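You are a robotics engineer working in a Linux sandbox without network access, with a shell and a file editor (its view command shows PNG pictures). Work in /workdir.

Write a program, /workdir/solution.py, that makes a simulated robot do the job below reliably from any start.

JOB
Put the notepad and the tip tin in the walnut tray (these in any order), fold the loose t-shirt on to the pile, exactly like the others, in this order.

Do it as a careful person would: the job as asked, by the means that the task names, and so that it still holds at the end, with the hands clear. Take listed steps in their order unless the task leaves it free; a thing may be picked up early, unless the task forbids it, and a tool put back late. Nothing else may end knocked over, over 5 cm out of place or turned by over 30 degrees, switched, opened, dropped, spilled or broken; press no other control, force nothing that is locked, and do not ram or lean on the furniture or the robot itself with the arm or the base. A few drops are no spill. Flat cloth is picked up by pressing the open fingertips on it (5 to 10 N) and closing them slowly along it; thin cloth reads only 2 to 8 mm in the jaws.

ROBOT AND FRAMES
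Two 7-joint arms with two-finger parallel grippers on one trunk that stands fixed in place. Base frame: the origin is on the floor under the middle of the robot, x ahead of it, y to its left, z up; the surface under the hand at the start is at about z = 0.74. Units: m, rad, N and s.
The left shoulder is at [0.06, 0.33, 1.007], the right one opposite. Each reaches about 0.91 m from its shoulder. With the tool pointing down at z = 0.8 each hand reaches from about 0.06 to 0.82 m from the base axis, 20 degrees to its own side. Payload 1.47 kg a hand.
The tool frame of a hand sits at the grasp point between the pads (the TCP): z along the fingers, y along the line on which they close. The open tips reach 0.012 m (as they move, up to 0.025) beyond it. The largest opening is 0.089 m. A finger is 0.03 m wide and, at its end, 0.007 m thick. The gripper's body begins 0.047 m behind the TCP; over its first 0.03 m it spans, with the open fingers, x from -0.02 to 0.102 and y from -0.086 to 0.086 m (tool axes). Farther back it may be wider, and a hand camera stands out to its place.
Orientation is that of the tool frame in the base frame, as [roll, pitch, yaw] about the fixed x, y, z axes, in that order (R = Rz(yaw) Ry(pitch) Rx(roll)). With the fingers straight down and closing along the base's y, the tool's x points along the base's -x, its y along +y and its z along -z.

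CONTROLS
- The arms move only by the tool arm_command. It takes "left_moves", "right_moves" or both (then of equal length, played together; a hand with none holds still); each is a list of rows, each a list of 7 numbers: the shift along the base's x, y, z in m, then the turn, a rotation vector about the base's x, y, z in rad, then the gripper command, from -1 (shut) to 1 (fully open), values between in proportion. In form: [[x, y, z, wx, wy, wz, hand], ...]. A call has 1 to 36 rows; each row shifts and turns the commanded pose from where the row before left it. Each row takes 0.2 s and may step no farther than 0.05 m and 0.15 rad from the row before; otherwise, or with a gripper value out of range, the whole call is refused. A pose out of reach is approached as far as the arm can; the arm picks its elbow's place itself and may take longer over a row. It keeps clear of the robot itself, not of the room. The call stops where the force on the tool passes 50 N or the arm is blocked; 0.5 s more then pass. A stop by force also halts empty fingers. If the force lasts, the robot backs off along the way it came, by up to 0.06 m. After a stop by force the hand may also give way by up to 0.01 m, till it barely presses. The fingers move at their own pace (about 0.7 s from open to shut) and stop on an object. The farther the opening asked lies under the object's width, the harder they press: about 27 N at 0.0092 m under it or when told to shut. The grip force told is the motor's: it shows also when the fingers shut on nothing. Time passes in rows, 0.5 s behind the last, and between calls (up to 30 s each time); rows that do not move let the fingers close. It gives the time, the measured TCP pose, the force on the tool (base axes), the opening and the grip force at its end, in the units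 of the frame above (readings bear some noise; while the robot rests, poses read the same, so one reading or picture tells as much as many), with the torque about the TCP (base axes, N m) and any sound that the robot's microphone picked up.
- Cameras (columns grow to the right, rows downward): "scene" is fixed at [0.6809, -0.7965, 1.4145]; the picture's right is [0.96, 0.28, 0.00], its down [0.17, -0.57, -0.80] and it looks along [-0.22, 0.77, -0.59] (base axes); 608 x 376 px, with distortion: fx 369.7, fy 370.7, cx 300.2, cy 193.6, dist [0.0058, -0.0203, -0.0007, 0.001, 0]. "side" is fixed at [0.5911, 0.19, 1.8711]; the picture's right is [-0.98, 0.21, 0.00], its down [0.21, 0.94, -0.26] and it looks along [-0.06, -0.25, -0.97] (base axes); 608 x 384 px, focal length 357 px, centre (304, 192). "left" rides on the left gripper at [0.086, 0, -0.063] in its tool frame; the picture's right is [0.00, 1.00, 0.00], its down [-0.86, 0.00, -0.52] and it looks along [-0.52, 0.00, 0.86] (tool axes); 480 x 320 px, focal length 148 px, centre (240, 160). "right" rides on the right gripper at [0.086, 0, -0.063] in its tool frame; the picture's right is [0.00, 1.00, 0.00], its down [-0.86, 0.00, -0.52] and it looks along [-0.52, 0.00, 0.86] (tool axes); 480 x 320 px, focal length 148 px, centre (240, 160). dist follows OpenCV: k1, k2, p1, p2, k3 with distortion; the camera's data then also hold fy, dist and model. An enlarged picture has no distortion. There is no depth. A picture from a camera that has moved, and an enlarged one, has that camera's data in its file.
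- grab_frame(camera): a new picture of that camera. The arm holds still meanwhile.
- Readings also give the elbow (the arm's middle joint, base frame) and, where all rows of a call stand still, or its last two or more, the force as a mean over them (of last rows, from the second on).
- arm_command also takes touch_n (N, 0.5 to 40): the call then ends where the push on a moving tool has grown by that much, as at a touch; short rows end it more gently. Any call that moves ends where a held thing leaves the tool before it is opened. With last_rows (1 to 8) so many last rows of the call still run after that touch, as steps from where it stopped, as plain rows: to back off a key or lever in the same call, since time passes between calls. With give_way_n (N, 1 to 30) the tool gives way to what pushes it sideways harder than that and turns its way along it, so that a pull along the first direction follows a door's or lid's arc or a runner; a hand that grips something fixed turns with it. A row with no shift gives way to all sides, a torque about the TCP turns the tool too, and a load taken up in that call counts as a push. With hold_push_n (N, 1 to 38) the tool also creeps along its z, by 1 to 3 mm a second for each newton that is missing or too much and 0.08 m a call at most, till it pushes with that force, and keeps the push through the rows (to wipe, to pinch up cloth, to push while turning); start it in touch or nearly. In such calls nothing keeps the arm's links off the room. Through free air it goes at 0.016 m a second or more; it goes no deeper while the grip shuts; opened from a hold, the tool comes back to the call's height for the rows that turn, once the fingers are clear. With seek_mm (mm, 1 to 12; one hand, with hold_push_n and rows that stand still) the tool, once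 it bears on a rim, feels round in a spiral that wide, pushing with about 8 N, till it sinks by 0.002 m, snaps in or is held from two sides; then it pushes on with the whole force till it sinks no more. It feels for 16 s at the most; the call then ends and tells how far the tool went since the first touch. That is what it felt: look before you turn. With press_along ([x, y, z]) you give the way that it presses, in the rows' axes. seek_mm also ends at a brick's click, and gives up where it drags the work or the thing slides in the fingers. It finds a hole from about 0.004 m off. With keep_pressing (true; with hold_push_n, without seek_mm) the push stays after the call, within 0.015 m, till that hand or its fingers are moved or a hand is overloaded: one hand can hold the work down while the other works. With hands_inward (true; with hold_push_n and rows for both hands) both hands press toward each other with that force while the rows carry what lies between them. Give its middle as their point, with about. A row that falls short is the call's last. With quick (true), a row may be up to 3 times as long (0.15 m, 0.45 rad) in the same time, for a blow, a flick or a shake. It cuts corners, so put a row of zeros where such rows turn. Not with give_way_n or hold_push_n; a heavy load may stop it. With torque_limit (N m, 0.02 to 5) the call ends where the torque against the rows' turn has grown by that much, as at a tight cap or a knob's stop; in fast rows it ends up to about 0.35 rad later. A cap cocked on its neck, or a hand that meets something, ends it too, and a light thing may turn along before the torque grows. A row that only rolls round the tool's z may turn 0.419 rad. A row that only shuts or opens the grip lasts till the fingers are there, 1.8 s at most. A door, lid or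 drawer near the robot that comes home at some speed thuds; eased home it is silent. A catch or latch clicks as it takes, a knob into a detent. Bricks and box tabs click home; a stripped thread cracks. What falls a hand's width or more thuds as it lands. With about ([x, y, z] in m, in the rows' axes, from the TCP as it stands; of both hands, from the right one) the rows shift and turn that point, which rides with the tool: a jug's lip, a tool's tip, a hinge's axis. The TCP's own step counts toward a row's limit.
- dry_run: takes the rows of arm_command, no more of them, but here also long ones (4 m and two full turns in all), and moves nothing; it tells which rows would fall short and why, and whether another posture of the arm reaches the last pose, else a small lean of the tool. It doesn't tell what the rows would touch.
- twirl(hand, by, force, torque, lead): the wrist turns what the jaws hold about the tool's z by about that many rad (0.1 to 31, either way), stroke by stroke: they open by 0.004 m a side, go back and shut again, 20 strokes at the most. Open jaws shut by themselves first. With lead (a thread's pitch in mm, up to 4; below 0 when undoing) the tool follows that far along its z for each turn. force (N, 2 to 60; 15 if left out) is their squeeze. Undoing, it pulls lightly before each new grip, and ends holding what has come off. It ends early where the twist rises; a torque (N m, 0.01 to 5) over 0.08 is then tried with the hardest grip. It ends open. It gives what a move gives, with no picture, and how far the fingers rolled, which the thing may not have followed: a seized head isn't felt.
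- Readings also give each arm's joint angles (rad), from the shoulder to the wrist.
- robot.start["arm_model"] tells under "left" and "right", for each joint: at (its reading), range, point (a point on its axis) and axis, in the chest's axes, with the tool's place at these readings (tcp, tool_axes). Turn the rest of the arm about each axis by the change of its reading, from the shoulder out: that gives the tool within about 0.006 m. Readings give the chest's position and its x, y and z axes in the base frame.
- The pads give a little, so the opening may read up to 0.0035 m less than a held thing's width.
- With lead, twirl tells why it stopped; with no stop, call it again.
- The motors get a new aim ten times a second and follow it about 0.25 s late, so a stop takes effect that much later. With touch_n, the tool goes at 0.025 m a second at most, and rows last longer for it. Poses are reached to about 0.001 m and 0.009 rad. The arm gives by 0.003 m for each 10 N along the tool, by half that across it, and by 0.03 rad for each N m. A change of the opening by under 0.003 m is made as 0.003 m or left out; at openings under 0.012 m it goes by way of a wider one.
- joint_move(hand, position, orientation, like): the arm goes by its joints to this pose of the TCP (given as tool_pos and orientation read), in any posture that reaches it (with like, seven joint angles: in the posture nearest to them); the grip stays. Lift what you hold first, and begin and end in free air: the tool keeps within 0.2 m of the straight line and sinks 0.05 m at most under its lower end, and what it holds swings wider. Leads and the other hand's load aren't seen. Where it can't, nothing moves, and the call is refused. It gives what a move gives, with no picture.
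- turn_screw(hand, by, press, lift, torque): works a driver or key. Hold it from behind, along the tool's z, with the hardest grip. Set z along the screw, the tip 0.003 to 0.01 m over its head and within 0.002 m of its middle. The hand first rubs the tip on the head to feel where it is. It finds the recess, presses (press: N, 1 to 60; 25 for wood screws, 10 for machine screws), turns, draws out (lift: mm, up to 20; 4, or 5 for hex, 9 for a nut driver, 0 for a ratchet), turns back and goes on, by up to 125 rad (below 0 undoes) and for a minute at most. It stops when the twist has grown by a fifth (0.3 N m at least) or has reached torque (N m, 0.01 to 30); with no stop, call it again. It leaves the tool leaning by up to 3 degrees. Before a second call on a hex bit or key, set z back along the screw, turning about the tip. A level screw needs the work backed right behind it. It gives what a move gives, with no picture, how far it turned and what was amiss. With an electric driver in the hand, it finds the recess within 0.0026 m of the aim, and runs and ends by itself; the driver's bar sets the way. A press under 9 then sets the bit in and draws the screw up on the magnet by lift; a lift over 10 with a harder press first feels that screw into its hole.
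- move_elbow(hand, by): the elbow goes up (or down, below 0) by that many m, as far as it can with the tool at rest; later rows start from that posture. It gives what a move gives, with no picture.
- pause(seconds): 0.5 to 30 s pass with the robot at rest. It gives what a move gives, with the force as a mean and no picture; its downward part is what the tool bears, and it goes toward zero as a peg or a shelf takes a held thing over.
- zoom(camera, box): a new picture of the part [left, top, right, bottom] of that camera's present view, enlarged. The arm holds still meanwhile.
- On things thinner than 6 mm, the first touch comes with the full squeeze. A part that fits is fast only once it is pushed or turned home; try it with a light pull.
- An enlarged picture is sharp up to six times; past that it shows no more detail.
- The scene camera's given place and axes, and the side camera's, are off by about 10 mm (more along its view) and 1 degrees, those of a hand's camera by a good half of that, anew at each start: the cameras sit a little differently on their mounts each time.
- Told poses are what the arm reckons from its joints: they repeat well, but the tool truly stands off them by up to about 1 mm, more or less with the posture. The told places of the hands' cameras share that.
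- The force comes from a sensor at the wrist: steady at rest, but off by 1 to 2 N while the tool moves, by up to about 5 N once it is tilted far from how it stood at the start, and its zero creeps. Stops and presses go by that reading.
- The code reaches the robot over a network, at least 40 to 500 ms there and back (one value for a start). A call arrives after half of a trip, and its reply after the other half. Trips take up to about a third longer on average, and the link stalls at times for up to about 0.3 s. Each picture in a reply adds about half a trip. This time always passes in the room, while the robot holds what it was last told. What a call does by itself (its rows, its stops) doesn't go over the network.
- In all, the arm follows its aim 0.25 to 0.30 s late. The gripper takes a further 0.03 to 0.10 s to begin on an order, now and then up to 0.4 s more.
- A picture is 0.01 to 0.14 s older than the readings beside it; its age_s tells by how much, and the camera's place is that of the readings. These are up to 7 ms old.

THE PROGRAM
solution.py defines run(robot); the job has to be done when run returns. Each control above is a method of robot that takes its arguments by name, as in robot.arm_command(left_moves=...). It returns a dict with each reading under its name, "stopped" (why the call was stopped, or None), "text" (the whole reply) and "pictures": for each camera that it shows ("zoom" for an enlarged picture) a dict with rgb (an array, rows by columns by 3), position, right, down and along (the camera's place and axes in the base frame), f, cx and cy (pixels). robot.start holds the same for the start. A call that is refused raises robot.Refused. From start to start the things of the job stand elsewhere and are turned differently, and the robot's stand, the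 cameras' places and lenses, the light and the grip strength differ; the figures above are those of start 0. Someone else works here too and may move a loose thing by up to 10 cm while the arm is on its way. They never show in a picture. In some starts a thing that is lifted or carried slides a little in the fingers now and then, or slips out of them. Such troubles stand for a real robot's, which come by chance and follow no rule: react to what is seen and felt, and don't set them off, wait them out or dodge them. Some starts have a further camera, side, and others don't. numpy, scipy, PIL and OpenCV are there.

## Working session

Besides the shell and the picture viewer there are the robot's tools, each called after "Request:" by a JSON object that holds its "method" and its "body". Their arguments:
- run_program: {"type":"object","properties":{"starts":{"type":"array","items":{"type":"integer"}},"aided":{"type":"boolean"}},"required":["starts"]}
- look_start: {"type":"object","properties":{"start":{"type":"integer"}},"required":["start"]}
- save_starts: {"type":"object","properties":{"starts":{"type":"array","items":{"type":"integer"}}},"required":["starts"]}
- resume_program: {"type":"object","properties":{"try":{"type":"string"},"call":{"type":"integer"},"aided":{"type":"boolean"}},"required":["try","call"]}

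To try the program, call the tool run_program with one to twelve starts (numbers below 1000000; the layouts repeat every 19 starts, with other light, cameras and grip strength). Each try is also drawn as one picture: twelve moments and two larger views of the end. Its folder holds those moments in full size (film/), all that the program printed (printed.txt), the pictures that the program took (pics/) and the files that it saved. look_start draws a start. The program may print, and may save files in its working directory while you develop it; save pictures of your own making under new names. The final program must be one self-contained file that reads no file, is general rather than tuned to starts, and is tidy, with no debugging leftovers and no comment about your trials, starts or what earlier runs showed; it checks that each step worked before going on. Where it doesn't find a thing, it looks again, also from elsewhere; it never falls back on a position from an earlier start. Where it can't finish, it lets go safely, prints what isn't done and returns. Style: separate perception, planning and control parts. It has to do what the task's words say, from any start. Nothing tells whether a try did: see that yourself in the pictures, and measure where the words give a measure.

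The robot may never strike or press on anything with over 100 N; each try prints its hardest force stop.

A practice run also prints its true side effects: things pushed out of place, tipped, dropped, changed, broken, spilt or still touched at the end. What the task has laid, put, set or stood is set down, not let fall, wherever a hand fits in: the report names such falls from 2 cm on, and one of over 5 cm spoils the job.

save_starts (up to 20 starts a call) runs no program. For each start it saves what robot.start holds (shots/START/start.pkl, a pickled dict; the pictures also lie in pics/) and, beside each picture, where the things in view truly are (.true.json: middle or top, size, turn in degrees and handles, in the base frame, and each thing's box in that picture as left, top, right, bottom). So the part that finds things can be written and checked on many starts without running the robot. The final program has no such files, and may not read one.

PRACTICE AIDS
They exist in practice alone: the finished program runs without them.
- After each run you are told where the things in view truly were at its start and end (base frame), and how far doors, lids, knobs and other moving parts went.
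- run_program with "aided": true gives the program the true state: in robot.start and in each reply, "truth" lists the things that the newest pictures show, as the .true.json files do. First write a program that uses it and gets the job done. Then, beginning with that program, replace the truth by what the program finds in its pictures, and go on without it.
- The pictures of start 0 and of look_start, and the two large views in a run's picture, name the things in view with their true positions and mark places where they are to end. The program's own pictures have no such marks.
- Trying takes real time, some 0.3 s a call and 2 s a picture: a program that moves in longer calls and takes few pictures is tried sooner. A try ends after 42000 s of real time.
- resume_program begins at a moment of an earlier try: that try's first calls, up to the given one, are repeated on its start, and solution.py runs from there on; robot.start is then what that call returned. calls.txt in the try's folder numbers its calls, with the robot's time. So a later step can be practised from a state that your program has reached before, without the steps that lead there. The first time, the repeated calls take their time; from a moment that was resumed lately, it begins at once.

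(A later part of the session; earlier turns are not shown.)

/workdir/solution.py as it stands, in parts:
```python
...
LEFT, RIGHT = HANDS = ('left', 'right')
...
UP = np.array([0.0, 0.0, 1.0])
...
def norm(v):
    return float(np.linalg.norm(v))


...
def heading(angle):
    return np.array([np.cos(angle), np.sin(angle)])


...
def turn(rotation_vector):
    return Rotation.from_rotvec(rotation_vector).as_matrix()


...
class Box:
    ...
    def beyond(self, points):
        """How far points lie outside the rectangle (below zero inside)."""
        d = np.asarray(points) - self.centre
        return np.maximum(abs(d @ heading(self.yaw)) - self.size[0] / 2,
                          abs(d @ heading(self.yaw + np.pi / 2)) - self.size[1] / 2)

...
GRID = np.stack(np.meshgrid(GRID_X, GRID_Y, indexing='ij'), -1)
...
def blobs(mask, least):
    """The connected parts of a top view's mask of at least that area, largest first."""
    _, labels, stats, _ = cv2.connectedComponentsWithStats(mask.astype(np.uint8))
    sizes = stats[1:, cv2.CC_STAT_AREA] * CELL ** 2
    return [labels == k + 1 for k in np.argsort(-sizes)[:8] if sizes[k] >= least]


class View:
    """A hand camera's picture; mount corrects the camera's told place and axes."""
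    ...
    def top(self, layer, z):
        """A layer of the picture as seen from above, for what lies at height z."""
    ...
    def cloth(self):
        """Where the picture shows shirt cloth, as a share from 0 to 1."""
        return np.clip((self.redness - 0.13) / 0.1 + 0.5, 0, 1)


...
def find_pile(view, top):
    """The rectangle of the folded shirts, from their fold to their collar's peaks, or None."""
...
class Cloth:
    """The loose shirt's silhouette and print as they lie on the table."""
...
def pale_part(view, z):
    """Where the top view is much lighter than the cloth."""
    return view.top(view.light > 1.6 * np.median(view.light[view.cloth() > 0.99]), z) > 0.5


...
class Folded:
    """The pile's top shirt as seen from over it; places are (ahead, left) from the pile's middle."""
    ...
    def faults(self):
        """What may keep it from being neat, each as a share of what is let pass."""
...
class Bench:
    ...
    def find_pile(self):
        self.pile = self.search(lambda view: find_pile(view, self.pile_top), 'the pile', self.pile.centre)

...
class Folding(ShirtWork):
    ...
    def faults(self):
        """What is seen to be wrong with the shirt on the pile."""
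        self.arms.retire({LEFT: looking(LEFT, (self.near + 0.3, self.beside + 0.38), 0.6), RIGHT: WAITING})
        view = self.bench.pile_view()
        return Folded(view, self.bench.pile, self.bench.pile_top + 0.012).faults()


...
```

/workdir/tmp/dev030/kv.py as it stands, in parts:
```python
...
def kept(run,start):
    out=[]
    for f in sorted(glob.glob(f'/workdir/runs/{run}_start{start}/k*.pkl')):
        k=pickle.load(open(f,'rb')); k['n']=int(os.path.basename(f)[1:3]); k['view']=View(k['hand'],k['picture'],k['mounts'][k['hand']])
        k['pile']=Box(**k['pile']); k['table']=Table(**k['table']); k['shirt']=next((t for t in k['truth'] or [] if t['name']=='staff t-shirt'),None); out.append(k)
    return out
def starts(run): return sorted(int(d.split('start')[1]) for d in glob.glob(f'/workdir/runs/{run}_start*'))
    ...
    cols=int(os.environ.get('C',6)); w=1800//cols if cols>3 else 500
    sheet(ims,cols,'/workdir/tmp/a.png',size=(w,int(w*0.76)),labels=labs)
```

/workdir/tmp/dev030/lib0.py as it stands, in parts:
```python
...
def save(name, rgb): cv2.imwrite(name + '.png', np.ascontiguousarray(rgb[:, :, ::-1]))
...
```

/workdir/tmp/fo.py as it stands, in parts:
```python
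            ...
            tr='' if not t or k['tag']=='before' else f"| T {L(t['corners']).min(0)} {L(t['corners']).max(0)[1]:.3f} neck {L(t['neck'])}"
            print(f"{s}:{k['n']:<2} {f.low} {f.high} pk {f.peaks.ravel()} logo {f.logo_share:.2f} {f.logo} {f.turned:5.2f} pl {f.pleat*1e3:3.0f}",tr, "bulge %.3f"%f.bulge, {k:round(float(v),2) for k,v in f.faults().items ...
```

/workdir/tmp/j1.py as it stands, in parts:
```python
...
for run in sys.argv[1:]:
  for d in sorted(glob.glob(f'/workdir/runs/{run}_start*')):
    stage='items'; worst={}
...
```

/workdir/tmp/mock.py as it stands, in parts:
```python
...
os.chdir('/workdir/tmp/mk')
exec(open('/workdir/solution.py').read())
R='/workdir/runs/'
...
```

Request:
{"method": "run_program", "body": {"starts": [1000,1001,1002,1003,1004,1005,1006,1007,1008,1009,1010,1011], "aided": false}}

```text
start 1000: the program ran to its end; ended at 294 s after 168 calls; force stops 0; side effects: none; picture: runs/032_start1000/film.png
truly, at the start (base frame, m): notepad middle [0.352, -0.198, 0.787], turned -74.0 degrees; walnut tray top [0.71, -0.29, 0.744], turned -90.0 degrees; tip tin middle [0.464, -0.275, 0.797], turned -88.0 degrees; staff t-shirt middle [0.399, 0.314, 0.784], its own corners (two of the hem, then the upper outer ends) [[0.404, 0.245, 0.741], [0.419, 0.454, 0.748], [0.464, 0.362, 0.741], [0.45, 0.325, 0.741]], the middle of its top edge [0.477, 0.377, 0.741], 14% lying open; folded red t-shirt middle [0.413, -0.241, 0.769], turned -87.0 degrees; folded red t-shirt middle [0.418, -0.246, 0.749], turned -90.0 degrees
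truly, at the end (base frame, m): notepad middle [0.715, -0.25, 0.752], turned -90.0 degrees; walnut tray top [0.71, -0.29, 0.744], turned -90.0 degrees; tip tin middle [0.718, -0.339, 0.762], turned -89.0 degrees; staff t-shirt middle [0.397, -0.242, 0.792], its own corners (two of the hem, then the upper outer ends) [[0.541, -0.165, 0.787], [0.557, -0.313, 0.781], [0.482, -0.27, 0.791], [0.497, -0.261, 0.803]], the middle of its top edge [0.573, -0.222, 0.781], 29% lying open
Done.

start 1001: the program ran to its end; ended at 1219 s after 565 calls; force stops 0; side effects: none; picture: runs/032_start1001/film.png
truly, at the start (base frame, m): notepad middle [0.347, -0.257, 0.787], turned -73.0 degrees; walnut tray top [0.71, -0.29, 0.744], turned -90.0 degrees; tip tin middle [0.461, -0.332, 0.797], turned -87.0 degrees; staff t-shirt middle [0.472, 0.293, 0.784], its own corners (two of the hem, then the upper outer ends) [[0.453, 0.226, 0.741], [0.539, 0.418, 0.748], [0.55, 0.316, 0.741], [0.524, 0.285, 0.741]], the middle of its top edge [0.567, 0.326, 0.741], 13% lying open; folded red t-shirt middle [0.409, -0.299, 0.769], turned -86.0 degrees; folded red t-shirt middle [0.414, -0.303, 0.749], turned -89.0 degrees
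truly, at the end (base frame, m): notepad middle [0.714, -0.25, 0.752], turned -90.0 degrees; walnut tray top [0.71, -0.29, 0.744], turned -90.0 degrees; tip tin middle [0.716, -0.34, 0.762], turned -87.0 degrees; staff t-shirt middle [0.391, -0.298, 0.792], its own corners (two of the hem, then the upper outer ends) [[0.522, -0.238, 0.796], [0.551, -0.401, 0.787], [0.467, -0.332, 0.787], [0.495, -0.286, 0.792]], the middle of its top edge [0.573, -0.281, 0.781], 30% lying open
t-shirt: on the pile it is too wide
t-shirt: it does not lie flat
t-shirt: on the pile it hides its print, has its collar crumpled, is pleated
t-shirt: it does not lie flat
t-shirt: it is not held by a hem corner
Done.

start 1002: the program ran to its end; ended at 436 s after 242 calls; force stops 0; side effects: none; picture: runs/032_start1002/film.png
truly, at the start (base frame, m): notepad middle [0.449, 0.057, 0.787], turned -76.0 degrees; walnut tray top [0.81, 0.01, 0.744], turned -90.0 degrees; tip tin middle [0.56, -0.023, 0.797], turned -90.0 degrees; staff t-shirt middle [0.511, 0.594, 0.784], its own corners (two of the hem, then the upper outer ends) [[0.525, 0.526, 0.741], [0.514, 0.736, 0.748], [0.57, 0.65, 0.741], [0.561, 0.611, 0.741]], the middle of its top edge [0.58, 0.667, 0.741], 14% lying open; folded red t-shirt middle [0.509, 0.013, 0.769], turned -89.0 degrees; folded red t-shirt middle [0.516, 0.006, 0.749], turned -91.0 degrees; walnut tray middle [0.81, 0.01, 0.751], turned -90.0 degrees
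truly, at the end (base frame, m): notepad middle [0.81, 0.05, 0.752], turned -90.0 degrees; walnut tray top [0.81, 0.01, 0.744], turned -90.0 degrees; tip tin middle [0.811, -0.04, 0.762], turned -90.0 degrees; staff t-shirt middle [0.493, 0.015, 0.792], its own corners (two of the hem, then the upper outer ends) [[0.629, 0.098, 0.788], [0.645, -0.059, 0.781], [0.566, 0.047, 0.784], [0.596, -0.009, 0.788]], the middle of its top edge [0.677, 0.013, 0.781], 28% lying open
t-shirt: it does not lie flat
Done.

start 1003: the program ran to its end; ended at 310 s after 179 calls; force stops 0; side effects: none; picture: runs/032_start1003/film.png
truly, at the start (base frame, m): notepad middle [0.356, -0.15, 0.787], turned -79.0 degrees; walnut tray top [0.71, -0.29, 0.744], turned -90.0 degrees; tip tin middle [0.463, -0.235, 0.797], turned -93.0 degrees; staff t-shirt middle [0.473, 0.314, 0.784], its own corners (two of the hem, then the upper outer ends) [[0.509, 0.255, 0.741], [0.427, 0.448, 0.748], [0.509, 0.387, 0.741], [0.514, 0.347, 0.741]], the middle of its top edge [0.514, 0.406, 0.741], 14% lying open; folded red t-shirt middle [0.414, -0.197, 0.769], turned -91.0 degrees; folded red t-shirt middle [0.419, -0.208, 0.749], turned -94.0 degrees
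truly, at the end (base frame, m): notepad middle [0.713, -0.251, 0.752], turned -89.0 degrees; walnut tray top [0.71, -0.29, 0.744], turned -90.0 degrees; tip tin middle [0.713, -0.342, 0.762], turned -93.0 degrees; staff t-shirt middle [0.4, -0.203, 0.792], its own corners (two of the hem, then the upper outer ends) [[0.542, -0.127, 0.788], [0.554, -0.282, 0.781], [0.471, -0.194, 0.784], [0.502, -0.236, 0.796]], the middle of its top edge [0.582, -0.223, 0.781], 29% lying open
notepad: it is not in the fingers
Done.

start 1004: the program ran to its end; ended at 362 s after 185 calls; force stops 0; side effects: none; picture: runs/032_start1004/film.png
truly, at the start (base frame, m): notepad middle [0.4, -0.245, 0.787], turned -73.0 degrees; walnut tray top [0.76, -0.34, 0.744], turned -90.0 degrees; tip tin middle [0.514, -0.319, 0.797], turned -87.0 degrees; staff t-shirt middle [0.407, 0.252, 0.784], its own corners (two of the hem, then the upper outer ends) [[0.412, 0.183, 0.741], [0.427, 0.392, 0.748], [0.472, 0.3, 0.741], [0.458, 0.263, 0.741]], the middle of its top edge [0.485, 0.315, 0.741], 13% lying open; folded red t-shirt middle [0.462, -0.286, 0.769], turned -86.0 degrees; folded red t-shirt middle [0.467, -0.29, 0.749], turned -88.0 degrees; walnut tray middle [0.76, -0.34, 0.751], turned -90.0 degrees
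truly, at the end (base frame, m): notepad middle [0.76, -0.3, 0.752], turned -90.0 degrees; walnut tray top [0.76, -0.34, 0.744], turned -90.0 degrees; tip tin middle [0.763, -0.39, 0.762], turned -87.0 degrees; staff t-shirt middle [0.441, -0.291, 0.791], its own corners (two of the hem, then the upper outer ends) [[0.577, -0.225, 0.796], [0.606, -0.361, 0.782], [0.518, -0.309, 0.784], [0.535, -0.31, 0.795]], the middle of its top edge [0.619, -0.264, 0.781], 29% lying open
Done.

start 1005: the program ran to its end; ended at 373 s after 184 calls; force stops 0; side effects: none; picture: runs/032_start1005/film.png
truly, at the start (base frame, m): notepad middle [0.359, 0.081, 0.787], turned -75.0 degrees; walnut tray top [0.71, 0.01, 0.744], turned -90.0 degrees; tip tin middle [0.471, 0.003, 0.797], turned -89.0 degrees; staff t-shirt middle [0.401, 0.6, 0.784], its own corners (two of the hem, then the upper outer ends) [[0.394, 0.531, 0.741], [0.448, 0.734, 0.748], [0.475, 0.635, 0.741], [0.454, 0.601, 0.741]], the middle of its top edge [0.49, 0.648, 0.741], 14% lying open; folded red t-shirt middle [0.42, 0.038, 0.769], turned -87.0 degrees; folded red t-shirt middle [0.425, 0.032, 0.749], turned -90.0 degrees
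truly, at the end (base frame, m): notepad middle [0.711, 0.05, 0.752], turned -90.0 degrees; walnut tray top [0.71, 0.01, 0.744], turned -90.0 degrees; tip tin middle [0.716, -0.04, 0.762], turned -88.0 degrees; staff t-shirt middle [0.403, 0.039, 0.791], its own corners (two of the hem, then the upper outer ends) [[0.539, 0.142, 0.784], [0.562, -0.05, 0.783], [0.479, 0.017, 0.787], [0.49, 0.08, 0.784]], the middle of its top edge [0.581, 0.042, 0.781], 29% lying open
Done.

start 1006: the program ran to its end; ended at 347 s after 168 calls; force stops 0; side effects: none; picture: runs/032_start1006/film.png
truly, at the start (base frame, m): notepad middle [0.447, -0.186, 0.787], turned -80.0 degrees; walnut tray top [0.81, -0.29, 0.744], turned -90.0 degrees; tip tin middle [0.552, -0.273, 0.797], turned -94.0 degrees; staff t-shirt middle [0.556, 0.291, 0.784], its own corners (two of the hem, then the upper outer ends) [[0.579, 0.225, 0.741], [0.54, 0.431, 0.748], [0.607, 0.354, 0.741], [0.603, 0.314, 0.741]], the middle of its top edge [0.615, 0.372, 0.741], 14% lying open; folded red t-shirt middle [0.504, -0.234, 0.769], turned -93.0 degrees; folded red t-shirt middle [0.509, -0.246, 0.749], turned -95.0 degrees
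truly, at the end (base frame, m): notepad middle [0.811, -0.25, 0.752], turned -90.0 degrees; walnut tray top [0.81, -0.29, 0.744], turned -90.0 degrees; tip tin middle [0.813, -0.34, 0.762], turned -94.0 degrees; staff t-shirt middle [0.486, -0.233, 0.791], its own corners (two of the hem, then the upper outer ends) [[0.626, -0.164, 0.789], [0.636, -0.328, 0.794], [0.552, -0.27, 0.784], [0.583, -0.26, 0.797]], the middle of its top edge [0.666, -0.238, 0.781], 29% lying open
Done.

start 1007: the program ran to its end; ended at 359 s after 202 calls; force stops 0; side effects: none; picture: runs/032_start1007/film.png
truly, at the start (base frame, m): notepad middle [0.392, -0.128, 0.787], turned -78.0 degrees; walnut tray top [0.76, -0.24, 0.744], turned -90.0 degrees; tip tin middle [0.499, -0.213, 0.797], turned -92.0 degrees; staff t-shirt middle [0.502, 0.355, 0.784], its own corners (two of the hem, then the upper outer ends) [[0.535, 0.293, 0.741], [0.464, 0.491, 0.748], [0.542, 0.425, 0.741], [0.545, 0.385, 0.741]], the middle of its top edge [0.548, 0.444, 0.741], 14% lying open; folded red t-shirt middle [0.45, -0.175, 0.769], turned -91.0 degrees; folded red t-shirt middle [0.456, -0.185, 0.749], turned -94.0 degrees
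truly, at the end (base frame, m): notepad middle [0.762, -0.199, 0.752], turned -90.0 degrees; walnut tray top [0.76, -0.24, 0.744], turned -90.0 degrees; tip tin middle [0.767, -0.289, 0.762], turned -92.0 degrees; staff t-shirt middle [0.433, -0.175, 0.792], its own corners (two of the hem, then the upper outer ends) [[0.577, -0.117, 0.785], [0.58, -0.243, 0.792], [0.513, -0.172, 0.791], [0.531, -0.185, 0.799]], the middle of its top edge [0.615, -0.178, 0.781], 29% lying open
Done.

start 1008: the program ran to its end; ended at 321 s after 168 calls; force stops 0; side effects: none; picture: runs/032_start1008/film.png
truly, at the start (base frame, m): notepad middle [0.454, -0.257, 0.787], turned -81.0 degrees; walnut tray top [0.81, -0.39, 0.744], turned -90.0 degrees; tip tin middle [0.556, -0.347, 0.797], turned -95.0 degrees; staff t-shirt middle [0.551, 0.187, 0.784], its own corners (two of the hem, then the upper outer ends) [[0.576, 0.122, 0.741], [0.532, 0.328, 0.748], [0.601, 0.251, 0.741], [0.598, 0.212, 0.741]], the middle of its top edge [0.609, 0.269, 0.741], 14% lying open; folded red t-shirt middle [0.509, -0.306, 0.769], turned -94.0 degrees; folded red t-shirt middle [0.514, -0.32, 0.749], turned -97.0 degrees
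truly, at the end (base frame, m): notepad middle [0.812, -0.349, 0.752], turned -91.0 degrees; walnut tray top [0.81, -0.39, 0.744], turned -90.0 degrees; tip tin middle [0.814, -0.439, 0.762], turned -95.0 degrees; staff t-shirt middle [0.495, -0.303, 0.792], its own corners (two of the hem, then the upper outer ends) [[0.652, -0.246, 0.787], [0.634, -0.363, 0.783], [0.56, -0.325, 0.785], [0.599, -0.324, 0.795]], the middle of its top edge [0.673, -0.318, 0.781], 29% lying open
Done.

start 1009: the program ran to its end; ended at 1116 s after 488 calls; force stops 0; side effects: none; picture: runs/032_start1009/film.png
truly, at the start (base frame, m): notepad middle [0.508, -0.243, 0.787], turned -79.0 degrees; walnut tray top [0.86, -0.34, 0.744], turned -90.0 degrees; tip tin middle [0.614, -0.328, 0.797], turned -93.0 degrees; staff t-shirt middle [0.54, 0.253, 0.784], its own corners (two of the hem, then the upper outer ends) [[0.543, 0.183, 0.741], [0.566, 0.392, 0.748], [0.607, 0.298, 0.741], [0.592, 0.262, 0.741]], the middle of its top edge [0.621, 0.313, 0.741], 14% lying open; folded red t-shirt middle [0.565, -0.29, 0.769], turned -92.0 degrees; folded red t-shirt middle [0.571, -0.301, 0.749], turned -94.0 degrees
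truly, at the end (base frame, m): notepad middle [0.86, -0.3, 0.752], turned -90.0 degrees; walnut tray top [0.86, -0.34, 0.744], turned -90.0 degrees; tip tin middle [0.861, -0.39, 0.762], turned -93.0 degrees; staff t-shirt middle [0.552, -0.285, 0.792], its own corners (two of the hem, then the upper outer ends) [[0.687, -0.224, 0.792], [0.702, -0.4, 0.786], [0.612, -0.313, 0.784], [0.672, -0.278, 0.789]], the middle of its top edge [0.731, -0.29, 0.781], 29% lying open
t-shirt: on the pile it hides its print, is pleated
t-shirt: on the pile it is too wide
t-shirt: it does not lie flat
t-shirt: it is not held by a hem corner
Done.

start 1010: the program ran to its end; ended at 338 s after 171 calls; force stops 0; side effects: none; picture: runs/032_start1010/film.png
truly, at the start (base frame, m): notepad middle [0.548, -0.219, 0.787], turned -71.0 degrees; walnut tray top [0.91, -0.29, 0.744], turned -90.0 degrees; tip tin middle [0.665, -0.288, 0.797], turned -85.0 degrees; staff t-shirt middle [0.605, 0.286, 0.784], its own corners (two of the hem, then the upper outer ends) [[0.617, 0.217, 0.741], [0.614, 0.427, 0.748], [0.666, 0.339, 0.741], [0.656, 0.301, 0.741]], the middle of its top edge [0.678, 0.355, 0.741], 14% lying open; decaf box middle [0.47, -0.93, 0.761], turned -95.0 degrees
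truly, at the end (base frame, m): notepad middle [0.912, -0.251, 0.752], turned -89.0 degrees; walnut tray top [0.91, -0.29, 0.744], turned -90.0 degrees; tip tin middle [0.906, -0.341, 0.762], turned -85.0 degrees; staff t-shirt middle [0.602, -0.261, 0.792], its own corners (two of the hem, then the upper outer ends) [[0.743, -0.176, 0.788], [0.771, -0.35, 0.788], [0.68, -0.279, 0.784], [0.705, -0.251, 0.794]], the middle of its top edge [0.775, -0.237, 0.781], 29% lying open
Done.

start 1011: the program ran to its end; ended at 322 s after 168 calls; force stops 0; side effects: none; picture: runs/032_start1011/film.png
truly, at the start (base frame, m): notepad middle [0.443, -0.253, 0.787], turned -73.0 degrees; walnut tray top [0.81, -0.29, 0.744], turned -90.0 degrees; tip tin middle [0.556, -0.327, 0.797], turned -87.0 degrees; staff t-shirt middle [0.512, 0.356, 0.784], its own corners (two of the hem, then the upper outer ends) [[0.523, 0.287, 0.741], [0.521, 0.497, 0.748], [0.574, 0.409, 0.741], [0.563, 0.371, 0.741]], the middle of its top edge [0.585, 0.425, 0.741], 14% lying open; folded red t-shirt middle [0.505, -0.294, 0.769], turned -86.0 degrees; folded red t-shirt middle [0.51, -0.298, 0.749], turned -89.0 degrees; walnut tray middle [0.81, -0.29, 0.751], turned -90.0 degrees
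truly, at the end (base frame, m): notepad middle [0.809, -0.249, 0.752], turned -89.0 degrees; walnut tray top [0.81, -0.29, 0.744], turned -90.0 degrees; tip tin middle [0.813, -0.339, 0.762], turned -87.0 degrees; staff t-shirt middle [0.489, -0.294, 0.793], its own corners (two of the hem, then the upper outer ends) [[0.63, -0.217, 0.789], [0.649, -0.364, 0.782], [0.556, -0.292, 0.784], [0.588, -0.316, 0.797]], the middle of its top edge [0.667, -0.267, 0.781], 28% lying open
Done.
```

```bash
cd /workdir; cmp solution.py tmp/final032/solution.py && echo same; ls runs/032_start1000 runs/032_start1000/film; ls runs/032_start1000/pics | tail -14; tail -22 runs/032_start1000/calls.txt | cut -c1-200; cat runs/032_start1000/pics/$(ls runs/032_start1000/pics | grep json | tail -1)
```

```text
same
runs/032_start1000:
calls.txt
film
film.png
pics
printed.txt
solution.py

runs/032_start1000/film:
00_0s.png
01_19s.png
02_39s.png
03_59s.png
04_76s.png
05_95s.png
06_124s.png
07_147s.png
08_178s.png
09_212s.png
10_254s.png
11_294s.png
166_zoom.json
166_zoom.png
168_zoom.json
168_zoom.png
190_zoom.json
190_zoom.png
193_zoom.json
193_zoom.png
195_zoom.json
195_zoom.png
197_zoom.json
197_zoom.png
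199_zoom.json
199_zoom.png
147 259.1 s arm_command
148 259.2 s dry_run
149 261.3 s arm_command
150 264.8 s arm_command
151 267.4 s pause
152 271.4 s arm_command
153 273.8 s arm_command
154 275.2 s arm_command
155 279.8 s joint_move
156 282.7 s joint_move
157 284.6 s arm_command
158 284.6 s zoom
159 286.6 s arm_command
160 286.6 s zoom
161 288.4 s arm_command
162 288.5 s zoom
163 289.4 s arm_command
164 289.5 s zoom
165 290.6 s arm_command
166 290.7 s zoom
167 292.1 s joint_move
168 293.5 s joint_move
{"position": [0.5384, -0.2354, 1.2602], "right": [-0.0011, -1.0, 0.0012], "down": [-0.9581, 0.0015, 0.2865], "along": [-0.2865, -0.0008, -0.9581], "f": 236.5, "cx": 240.0, "cy": 256.0, "age_s": 0.037}
```

View /workdir/runs/032_start1000/film.png

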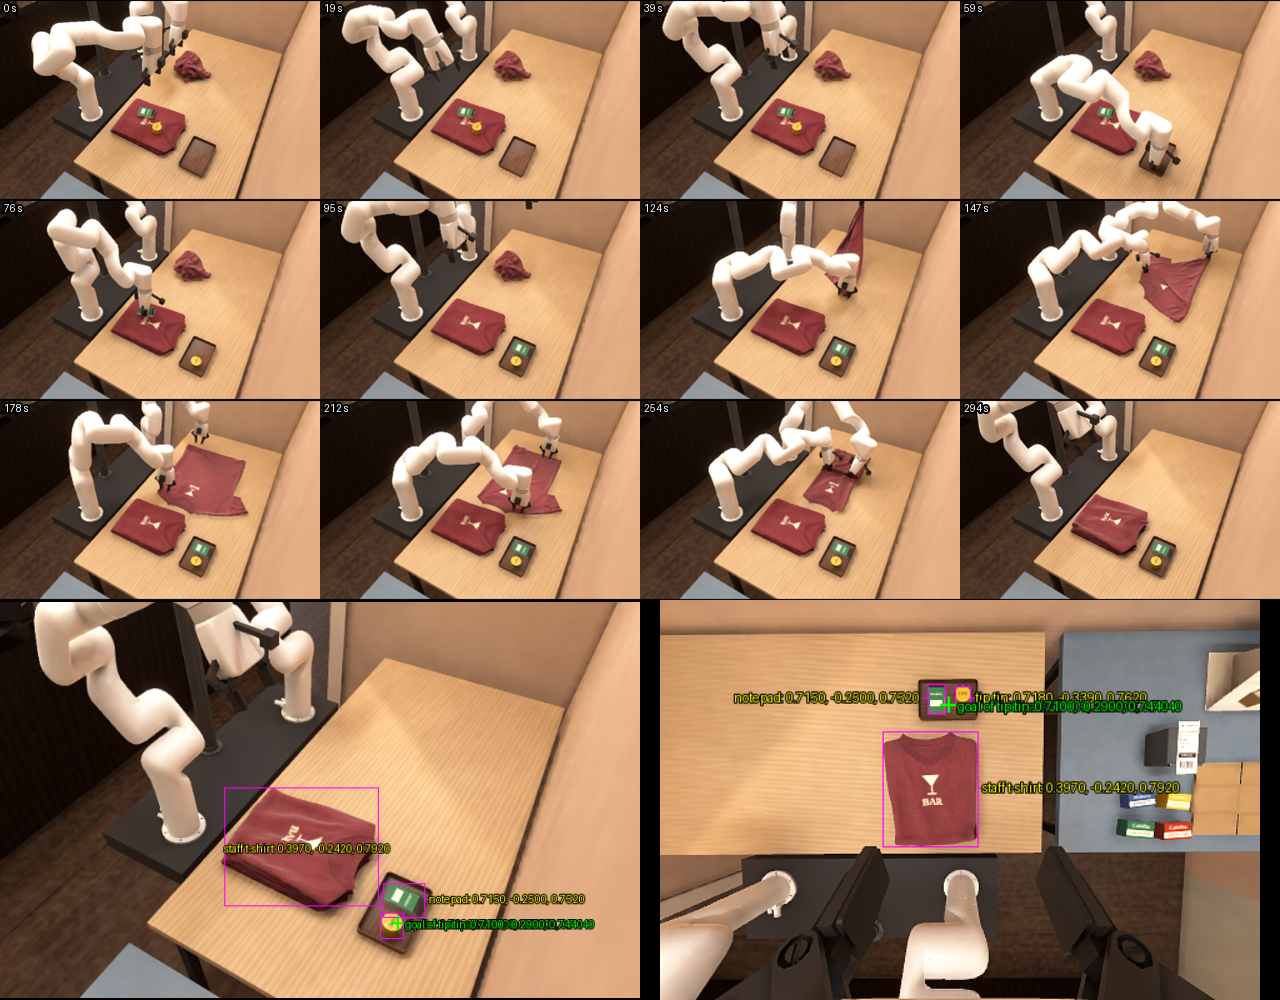

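```bash
cd /workdir; cat > tmp/fin.py <<'EOF'
# fin.py RUN : end states of a final-build run, from the program's own pile views (before and after)
import sys,glob,json,os,re
from PIL import Image
exec(open('/workdir/solution.py').read())
run=sys.argv[1]; tiles=[]
def load(j):
    p=json.load(open(j)); p['rgb']=np.array(Image.open(j[:-5]+'.png').convert('RGB')); return p
def view(j): return View(RIGHT,load(j),np.zeros(6))
def ext(v,pile,z):
    m=blobs((v.top(v.cloth(),z)>0.5)&(pile.beyond(GRID)<0.1),0.0)[0]
    o=(Cloth(m,pale_part(v,z)).outline-pile.centre)@turn(pile.yaw*UP)[:2,:2]
    return o
for d in sorted(glob.glob(f'/workdir/runs/{run}_start*')):
    js=sorted(glob.glob(d+'/pics/*_zoom.json'),key=lambda s:int(os.path.basename(s).split('_')[0]))
    P=[np.array(json.load(open(j))['position']) for j in js]
    isp=[k for k in range(len(js)) if abs(P[k][2]-1.24)<0.004 and json.load(open(js[k]))['along'][2]<-0.9 and P[k][1]<0.125]
    last=isp[-1]; same=[k for k in isp if norm(P[k]-P[last])<0.012]
    vb,va=view(js[same[0]]),view(js[last])
    pile=find_pile(vb,0.78)
    ob,oa=ext(vb,pile,0.774),ext(va,pile,0.792)
    f=Folded(va,pile,0.792); sh=f.faults(); worst=max(sh,key=sh.get)
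    print(d[-4:],len(same),'pile',np.round(ob.max(0)-ob.min(0),3),'now',np.round(oa.max(0)-oa.min(0),3),'edges near/right',np.round(ob.min(0)-oa.min(0),3),'far/left',np.round(oa.max(0)-ob.max(0),3),'bulge %.3f'%f.bulge,'collar mid %.3f'%f.peaks[:,1].mean(),'turn %.1f'%np.degrees(f.turned),'pleat %.3f'%f.pleat,'| worst',worst,'%.2f'%sh[worst])
    S=0.0011; n=(440,390)
    a=(n[0]/2-np.arange(n[0]))*S; l=(n[1]/2-np.arange(n[1]))*S
    A,L=np.meshgrid(a,l,indexing='ij'); W=pile.centre+A[...,None]*heading(pile.yaw)+L[...,None]*heading(pile.yaw+np.pi/2)
    q=(np.dstack([W,np.full(n,0.792)])-va.position)@va.matrix.T
    im=cv2.remap(va.picture['rgb'],(q[...,0]/q[...,2]).astype('f4'),(q[...,1]/q[...,2]).astype('f4'),cv2.INTER_CUBIC)
    im=np.clip((im/255.)**0.8*255,0,255).astype('u1')
    for x,y in ob[::4]: cv2.circle(im,(int(n[1]/2-y/S),int(n[0]/2-x/S)),1,(0,255,255),-1)
    cv2.putText(im,d[-4:],(5,18),0,0.6,(0,0,255),2); tiles.append(im)
while len(tiles)%4: tiles.append(tiles[0]*0)
Image.fromarray(np.vstack([np.hstack(tiles[k:k+4]) for k in range(0,len(tiles),4)])).save('/workdir/tmp/a.png')
EOF
python3 tmp/fin.py 032
```

```text
1000 3 pile [0.358 0.288] now [0.369 0.303] edges near/right [0.008 0.004] far/left [0.003 0.011] bulge 0.004 collar mid 0.013 turn -0.1 pleat 0.011 | worst is too wide 0.79
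1001 7 pile [0.355 0.285] now [0.371 0.308] edges near/right [0.011 0.004] far/left [0.005 0.02 ] bulge 0.004 collar mid 0.011 turn 0.3 pleat 0.010 | worst is too wide 1.01
1002 3 pile [0.354 0.285] now [0.371 0.29 ] edges near/right [ 0.007 -0.004] far/left [0.01  0.009] bulge 0.004 collar mid -0.005 turn -0.5 pleat 0.014 | worst reaches over the pile 0.40
1003 3 pile [0.346 0.278] now [0.365 0.292] edges near/right [0.007 0.014] far/left [0.011 0.   ] bulge 0.003 collar mid -0.022 turn -2.8 pleat 0.011 | worst has its collar off the middle 0.97
1004 3 pile [0.349 0.279] now [0.362 0.301] edges near/right [0.011 0.008] far/left [0.002 0.014] bulge 0.006 collar mid 0.011 turn -0.4 pleat 0.016 | worst is too wide 0.67
1005 3 pile [0.357 0.286] now [0.372 0.299] edges near/right [0.008 0.   ] far/left [0.007 0.013] bulge 0.004 collar mid 0.001 turn 0.4 pleat 0.019 | worst has its collar crumpled 0.66
1006 3 pile [0.352 0.282] now [0.363 0.294] edges near/right [ 0.008 -0.001] far/left [0.003 0.012] bulge 0.006 collar mid 0.002 turn 3.5 pleat 0.036 | worst is pleated 0.91
1007 3 pile [0.356 0.286] now [0.377 0.3  ] edges near/right [0.011 0.006] far/left [0.01  0.008] bulge 0.003 collar mid -0.001 turn -1.0 pleat 0.010 | worst is too wide 0.63
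1008 3 pile [0.357 0.286] now [0.379 0.298] edges near/right [ 0.009 -0.002] far/left [0.013 0.014] bulge 0.005 collar mid -0.001 turn -0.6 pleat 0.013 | worst reaches over the pile 0.69
1009 7 pile [0.356 0.286] now [0.372 0.307] edges near/right [0.005 0.001] far/left [0.011 0.02 ] bulge 0.011 collar mid 0.006 turn -2.5 pleat 0.026 | worst sticks out at a side 1.10
1010 3 pile [0.351 0.281] now [0.364 0.306] edges near/right [0.004 0.012] far/left [0.01  0.013] bulge 0.004 collar mid 0.004 turn -1.2 pleat 0.025 | worst is too wide 0.90
1011 3 pile [0.347 0.277] now [0.357 0.29 ] edges near/right [0.006 0.005] far/left [0.004 0.008] bulge 0.004 collar mid 0.016 turn -0.4 pleat 0.012 | worst is off the middle 0.74
```

View /workdir/tmp/a.png

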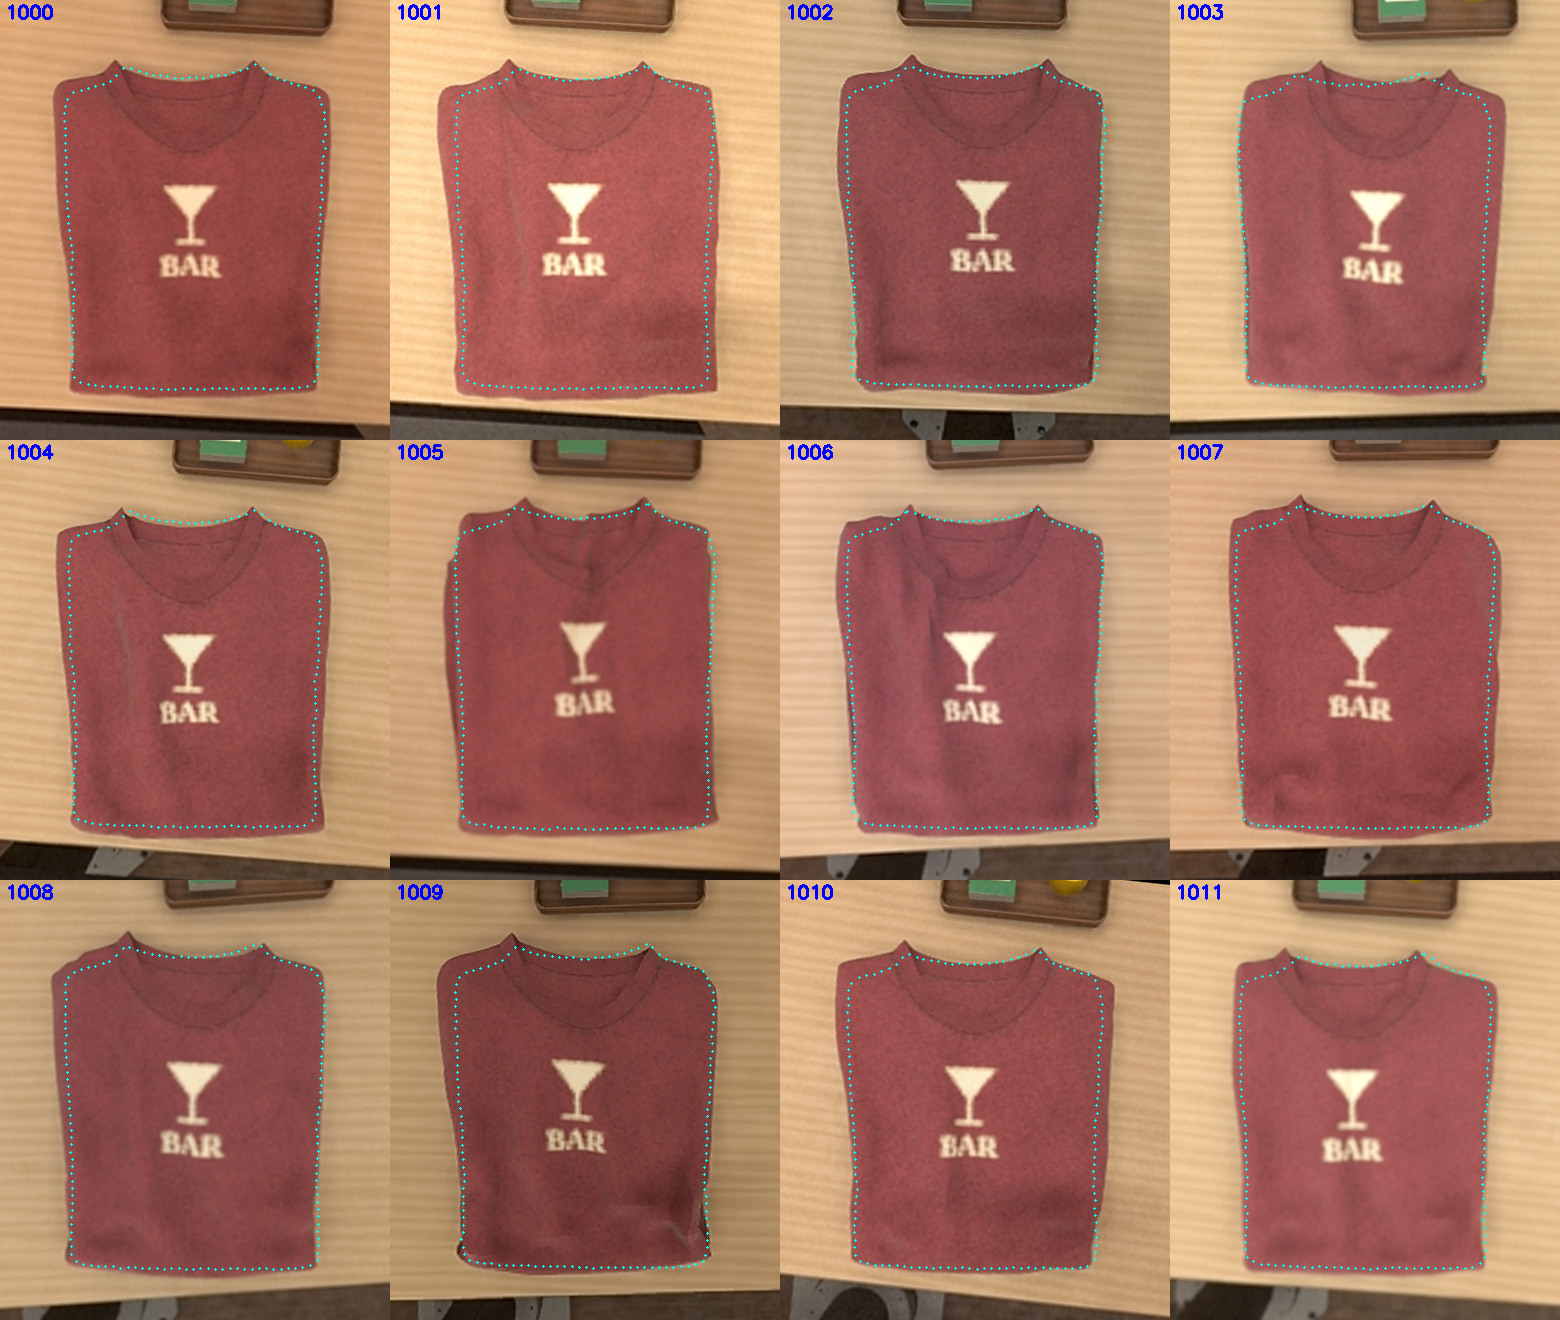

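```bash
cd /workdir; grep -h "SNAP" runs/030_start99/log.txt | cut -c1-900; grep -h "KEEP 1 before" runs/030_start99/log.txt | cut -c1-600; python3 - <<'EOF'
import pickle,glob
k=pickle.load(open(sorted(glob.glob('/workdir/runs/030_start99/k*_after.pkl'))[0],'rb'))
for t in k['truth']: print(t)
k=pickle.load(open(sorted(glob.glob('/workdir/runs/030_start99/k*_before.pkl'))[0],'rb'))
for t in k['truth']: print(t)
EOF
cat tmp/fo.py; cat tmp/sb.py; cat tmp/sv2.py
```

```text
    SNAP 12 after call 164 {'name': 'staff t-shirt', 'centre': [0.485, -0.294, 0.792], 'corners': [[0.651, -0.429, 0.78], [0.649, -0.145, 0.809], [0.323, -0.172, 0.799], [0.342, -0.434, 0.812]], 'top_z': 0.816, 'own_corners': [[0.624, -0.225, 0.788], [0.644, -0.354, 0.792], [0.551, -0.306, 0.784], [0.588, -0.306, 0.803]], 'lies_open': 0.28, 'neck': [0.661, -0.284, 0.781]}
    KEEP 1 before call 70 {'name': 'staff t-shirt', 'centre': [0.512, 0.356, 0.784], 'corners': [[0.656, 0.406, 0.747], [0.521, 0.497, 0.748], [0.39, 0.366, 0.775], [0.542, 0.232, 0.748]], 'top_z': 0.857, 'own_corners': [[0.523, 0.288, 0.741], [0.521, 0.497, 0.748], [0.573, 0.409, 0.741], [0.563, 0.371, 0.741]], 'lies_open': 0.14, 'neck': [0.585, 0.425, 0.741]}
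{'name': 'notepad', 'centre': [0.809, -0.251, 0.752], 'size': [0.055, 0.09, 0.016], 'yaw': -90.0, 'tilt': 0, 'foot_top_z': [0.744, 0.76]}
{'name': 'walnut tray', 'top': [0.81, -0.29, 0.744], 'size': [0.192, 0.122], 'yaw': -90.0}
{'name': 'tip tin', 'centre': [0.813, -0.34, 0.762], 'size': [0.05, 0.05, 0.036], 'yaw': -87.0, 'tilt': 0, 'foot_top_z': [0.744, 0.78]}
{'name': 'staff t-shirt', 'centre': [0.485, -0.294, 0.792], 'corners': [[0.651, -0.429, 0.78], [0.649, -0.145, 0.809], [0.323, -0.172, 0.799], [0.342, -0.434, 0.812]], 'top_z': 0.816, 'own_corners': [[0.624, -0.225, 0.788], [0.644, -0.354, 0.792], [0.551, -0.306, 0.784], [0.588, -0.306, 0.803]], 'lies_open': 0.28, 'neck': [0.661, -0.284, 0.781]}
{'name': 'folded red t-shirt', 'centre': [0.505, -0.294, 0.769], 'size': [0.286, 0.372, 0.02], 'yaw': -86.0, 'tilt': 0, 'foot_top_z': [0.76, 0.779]}
{'name': 'folded red t-shirt', 'centre': [0.51, -0.298, 0.749], 'size': [0.286, 0.372, 0.02], 'yaw': -89.0, 'tilt': 0, 'foot_top_z': [0.736, 0.762]}
{'name': 'notepad', 'centre': [0.809, -0.251, 0.752], 'size': [0.055, 0.09, 0.016], 'yaw': -90.0, 'tilt': 0, 'foot_top_z': [0.744, 0.76]}
{'name': 'walnut tray', 'top': [0.81, -0.29, 0.744], 'size': [0.192, 0.122], 'yaw': -90.0}
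{'name': 'tip tin', 'centre': [0.813, -0.34, 0.762], 'size': [0.05, 0.05, 0.036], 'yaw': -87.0, 'tilt': 0, 'foot_top_z': [0.744, 0.78]}
{'name': 'staff t-shirt', 'centre': [0.512, 0.356, 0.784], 'corners': [[0.656, 0.406, 0.747], [0.521, 0.497, 0.748], [0.39, 0.366, 0.775], [0.542, 0.232, 0.748]], 'top_z': 0.857, 'own_corners': [[0.523, 0.288, 0.741], [0.521, 0.497, 0.748], [0.573, 0.409, 0.741], [0.563, 0.371, 0.741]], 'lies_open': 0.14, 'neck': [0.585, 0.425, 0.741]}
{'name': 'folded red t-shirt', 'centre': [0.505, -0.294, 0.769], 'size': [0.286, 0.372, 0.02], 'yaw': -86.0, 'tilt': 0, 'foot_top_z': [0.76, 0.779]}
{'name': 'folded red t-shirt', 'centre': [0.51, -0.298, 0.749], 'size': [0.286, 0.372, 0.02], 'yaw': -89.0, 'tilt': 0, 'foot_top_z': [0.736, 0.762]}
exec(open('/workdir/dev/kv.py').read().split("if __name__")[0])
np.set_printoptions(precision=3,suppress=True,linewidth=200,floatmode='fixed',sign=' ')
run=sys.argv[1]; tags=sys.argv[2].split(',')
for s in sys.argv[3:] or starts(run):
    for k in kept(run,s):
        if k['tag'] in tags:
            f=Folded(k['view'],k['pile'],0.775 if k['tag']=='before' else 0.792); P=k['pile']; t=k['shirt']
            L=lambda q:(np.array(q)[...,:2]-P.centre)@turn(P.yaw*UP)[:2,:2]
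            tr='' if not t or k['tag']=='before' else f"| T {L(t['corners']).min(0)} {L(t['corners']).max(0)[1]:.3f} neck {L(t['neck'])}"
            print(f"{s}:{k['n']:<2} {f.low} {f.high} pk {f.peaks.ravel()} logo {f.logo_share:.2f} {f.logo} {f.turned:5.2f} pl {f.pleat*1e3:3.0f}",tr, "bulge %.3f"%f.bulge, {k:round(float(v),2) for k,v in f.faults().items() if v>0.85})
"""strip vs final shape"""
exec(open('/workdir/dev/kv.py').read().split("if __name__")[0])
def trace(*a): pass
np.set_printoptions(precision=0,suppress=True,linewidth=200,floatmode='fixed',sign=' ')
S=[];F=[]
for run in sys.argv[1:]:
  for s in starts(run):
    last=None
    for k in kept(run,s):
        if k['tag']=='see':
            c=find_cloth(k['view'],k['pile'],margin=0.005); sh=c and find_collar(c)
            if sh and area(c.mask)<0.21: last=(sh,Strip.of(sh))
        if k['tag']=='after' and last:
            sh,st=last; P=k['pile']; d=np.array([0.07,0.14,0.25,0.34,0.5,0.64])
            near,far=st.sides(st.length-d)
            m=blobs((k['view'].top(k['view'].cloth(),0.795)>0.5)&(P.beyond(GRID)<0.1),0.0)[0]; m=filled(m)
            l,r=edges_of(m,P,0.178-d[:4]); f=Folded(k['view'],P,0.795)
            a=np.r_[far,near,st.collar_off]*1e3; b=np.r_[l,r,f.peaks.ravel(),f.logo]*1e3; S.append(a);F.append(b)
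            print(run,s,str(k['n']).ljust(2),'far',a[:6],'near',a[6:12],'off',a[12:],'| L',b[:4],'R',b[4:8],'pk',b[8:12],'logo',b[12:],'%.2f'%f.turned)
print(np.mean(S,0),np.mean(F,0)); print(np.std(S,0),np.std(F,0))
import sys,glob,pickle,re
exec(open('/workdir/dev/kv.py').read().split("if __name__")[0])
from util import ortho
run=sys.argv[1]; ims=[]; labs=[]
for s in sys.argv[2:] or starts(run):
    for f in sorted(glob.glob(f'/workdir/runs/{run}_start{s}/s[0-9]*.pkl'))[:2]:
        k=pickle.load(open(f,'rb')); P=Box(**k['pile']); t=next((t for t in k['truth'] if t['name']=='staff t-shirt'),None)
        F=np.array([heading(P.yaw),heading(P.yaw+np.pi/2)]).T; L=lambda q:((np.array(q)[...,:2]-P.centre)@F)
        if t: print(s,k['tag'].ljust(12),L(t['corners']).round(3).tolist(),'top',t['top_z'],'neck',L(t['neck']).round(3))
        p=k['pics'].get('side') or k['pics']['scene']; p={a:(np.array(b) if a in('position','right','down','along') else b) for a,b in p.items() if a!='dist'}
        ims.append(ortho(p,0.79,(P.centre[0]-0.22,P.centre[0]+0.24),(P.centre[1]-0.23,P.centre[1]+0.23),0.0013,False)); labs.append(f"{s} {k['tag']}")
print(t); print([q for q in k['truth'] if 'folded' in q['name']][:3])
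sheet(ims,5,'/workdir/tmp/a.png',labels=labs)
```

```bash
cd /workdir; cat > tmp/wd.py <<'EOF'
exec(open('/workdir/dev/kv.py').read().split("if __name__")[0])
def trace(*a): pass
rows=[]
for run in sys.argv[1:]:
  for s in starts(run):
    for k in kept(run,s):
        if k['tag']=='after' and k['shirt']:
            P=k['pile']; f=Folded(k['view'],P,0.792); sh=f.faults()
            pt=[t for t in k['truth'] if 'folded' in t['name']]
            if not pt: continue
            pt=max(pt,key=lambda t:t['centre'][2]); yaw=np.radians(pt['yaw']+90)
            c=(np.array(k['shirt']['corners'])[:,:2]-pt['centre'][:2])@turn(yaw*UP)[:2,:2]
            w=f.high[1]-f.low[1]; ok=max(sh.values())<=1
            rows.append((ok,w,np.ptp(c[:,1]),c[:,1].min(),c[:,1].max(),c[:,0].min(),f.low[1],f.high[1]))
            print(run,s,'ok ' if ok else 'BAD','seen %.3f true corners %.3f'%rows[-1][1:3],'right %.3f left %.3f near %.3f'%rows[-1][3:6],'seen right %.3f left %.3f'%rows[-1][6:],'top',k['shirt']['top_z'])
r=np.array(rows); r=r[r[:,0]>0]; print(r.mean(0).round(4),r.std(0).round(4),(r[:,1]-r[:,2]).min())
EOF
python3 tmp/wd.py 029 030
```

```text
029 76 BAD seen 0.306 true corners 0.295 right -0.159 left 0.136 near -0.173 seen right -0.155 left 0.151 top 0.818
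029 77 BAD seen 0.315 true corners 0.320 right -0.153 left 0.167 near -0.173 seen right -0.145 left 0.170 top 0.82
029 78 ok  seen 0.291 true corners 0.283 right -0.138 left 0.145 near -0.175 seen right -0.142 left 0.149 top 0.824
029 78 BAD seen 0.305 true corners 0.307 right -0.154 left 0.153 near -0.178 seen right -0.149 left 0.156 top 0.823
029 79 ok  seen 0.300 true corners 0.289 right -0.151 left 0.138 near -0.173 seen right -0.149 left 0.150 top 0.822
029 81 ok  seen 0.276 true corners 0.260 right -0.132 left 0.128 near -0.180 seen right -0.138 left 0.138 top 0.816
029 83 ok  seen 0.298 true corners 0.270 right -0.151 left 0.119 near -0.178 seen right -0.145 left 0.153 top 0.823
029 84 BAD seen 0.318 true corners 0.302 right -0.164 left 0.138 near -0.178 seen right -0.167 left 0.151 top 0.825
029 86 ok  seen 0.290 true corners 0.279 right -0.148 left 0.131 near -0.185 seen right -0.147 left 0.143 top 0.815
029 89 ok  seen 0.295 true corners 0.285 right -0.143 left 0.142 near -0.164 seen right -0.143 left 0.152 top 0.823
029 92 BAD seen 0.276 true corners 0.260 right -0.131 left 0.129 near -0.171 seen right -0.135 left 0.141 top 0.822
030 97 BAD seen 0.324 true corners 0.307 right -0.152 left 0.155 near -0.178 seen right -0.156 left 0.168 top 0.821
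030 98 BAD seen 0.277 true corners 0.256 right -0.140 left 0.117 near -0.166 seen right -0.144 left 0.133 top 0.837
030 99 ok  seen 0.296 true corners 0.283 right -0.145 left 0.139 near -0.173 seen right -0.141 left 0.155 top 0.816
030 101 ok  seen 0.299 true corners 0.297 right -0.156 left 0.141 near -0.167 seen right -0.152 left 0.147 top 0.818
030 104 ok  seen 0.293 true corners 0.285 right -0.156 left 0.129 near -0.172 seen right -0.152 left 0.141 top 0.821
030 106 BAD seen 0.308 true corners 0.293 right -0.167 left 0.126 near -0.174 seen right -0.167 left 0.141 top 0.819
030 107 ok  seen 0.293 true corners 0.277 right -0.142 left 0.136 near -0.182 seen right -0.148 left 0.145 top 0.819
030 109 BAD seen 0.313 true corners 0.273 right -0.129 left 0.144 near -0.172 seen right -0.157 left 0.156 top 0.821
030 109 ok  seen 0.290 true corners 0.273 right -0.143 left 0.130 near -0.166 seen right -0.142 left 0.148 top 0.819
030 110 ok  seen 0.302 true corners 0.296 right -0.155 left 0.142 near -0.173 seen right -0.150 left 0.152 top 0.818
030 112 ok  seen 0.297 true corners 0.285 right -0.137 left 0.148 near -0.172 seen right -0.146 left 0.151 top 0.819
030 113 ok  seen 0.300 true corners 0.281 right -0.138 left 0.143 near -0.163 seen right -0.140 left 0.160 top 0.822
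030 128 ok  seen 0.302 true corners 0.307 right -0.146 left 0.162 near -0.165 seen right -0.142 left 0.160 top 0.821
[ 1.      0.2948  0.2835 -0.1453  0.1381 -0.1725 -0.1452  0.1496] [0.     0.0063 0.0112 0.0072 0.0097 0.0065 0.0043 0.0061] -0.005269819013194066
```

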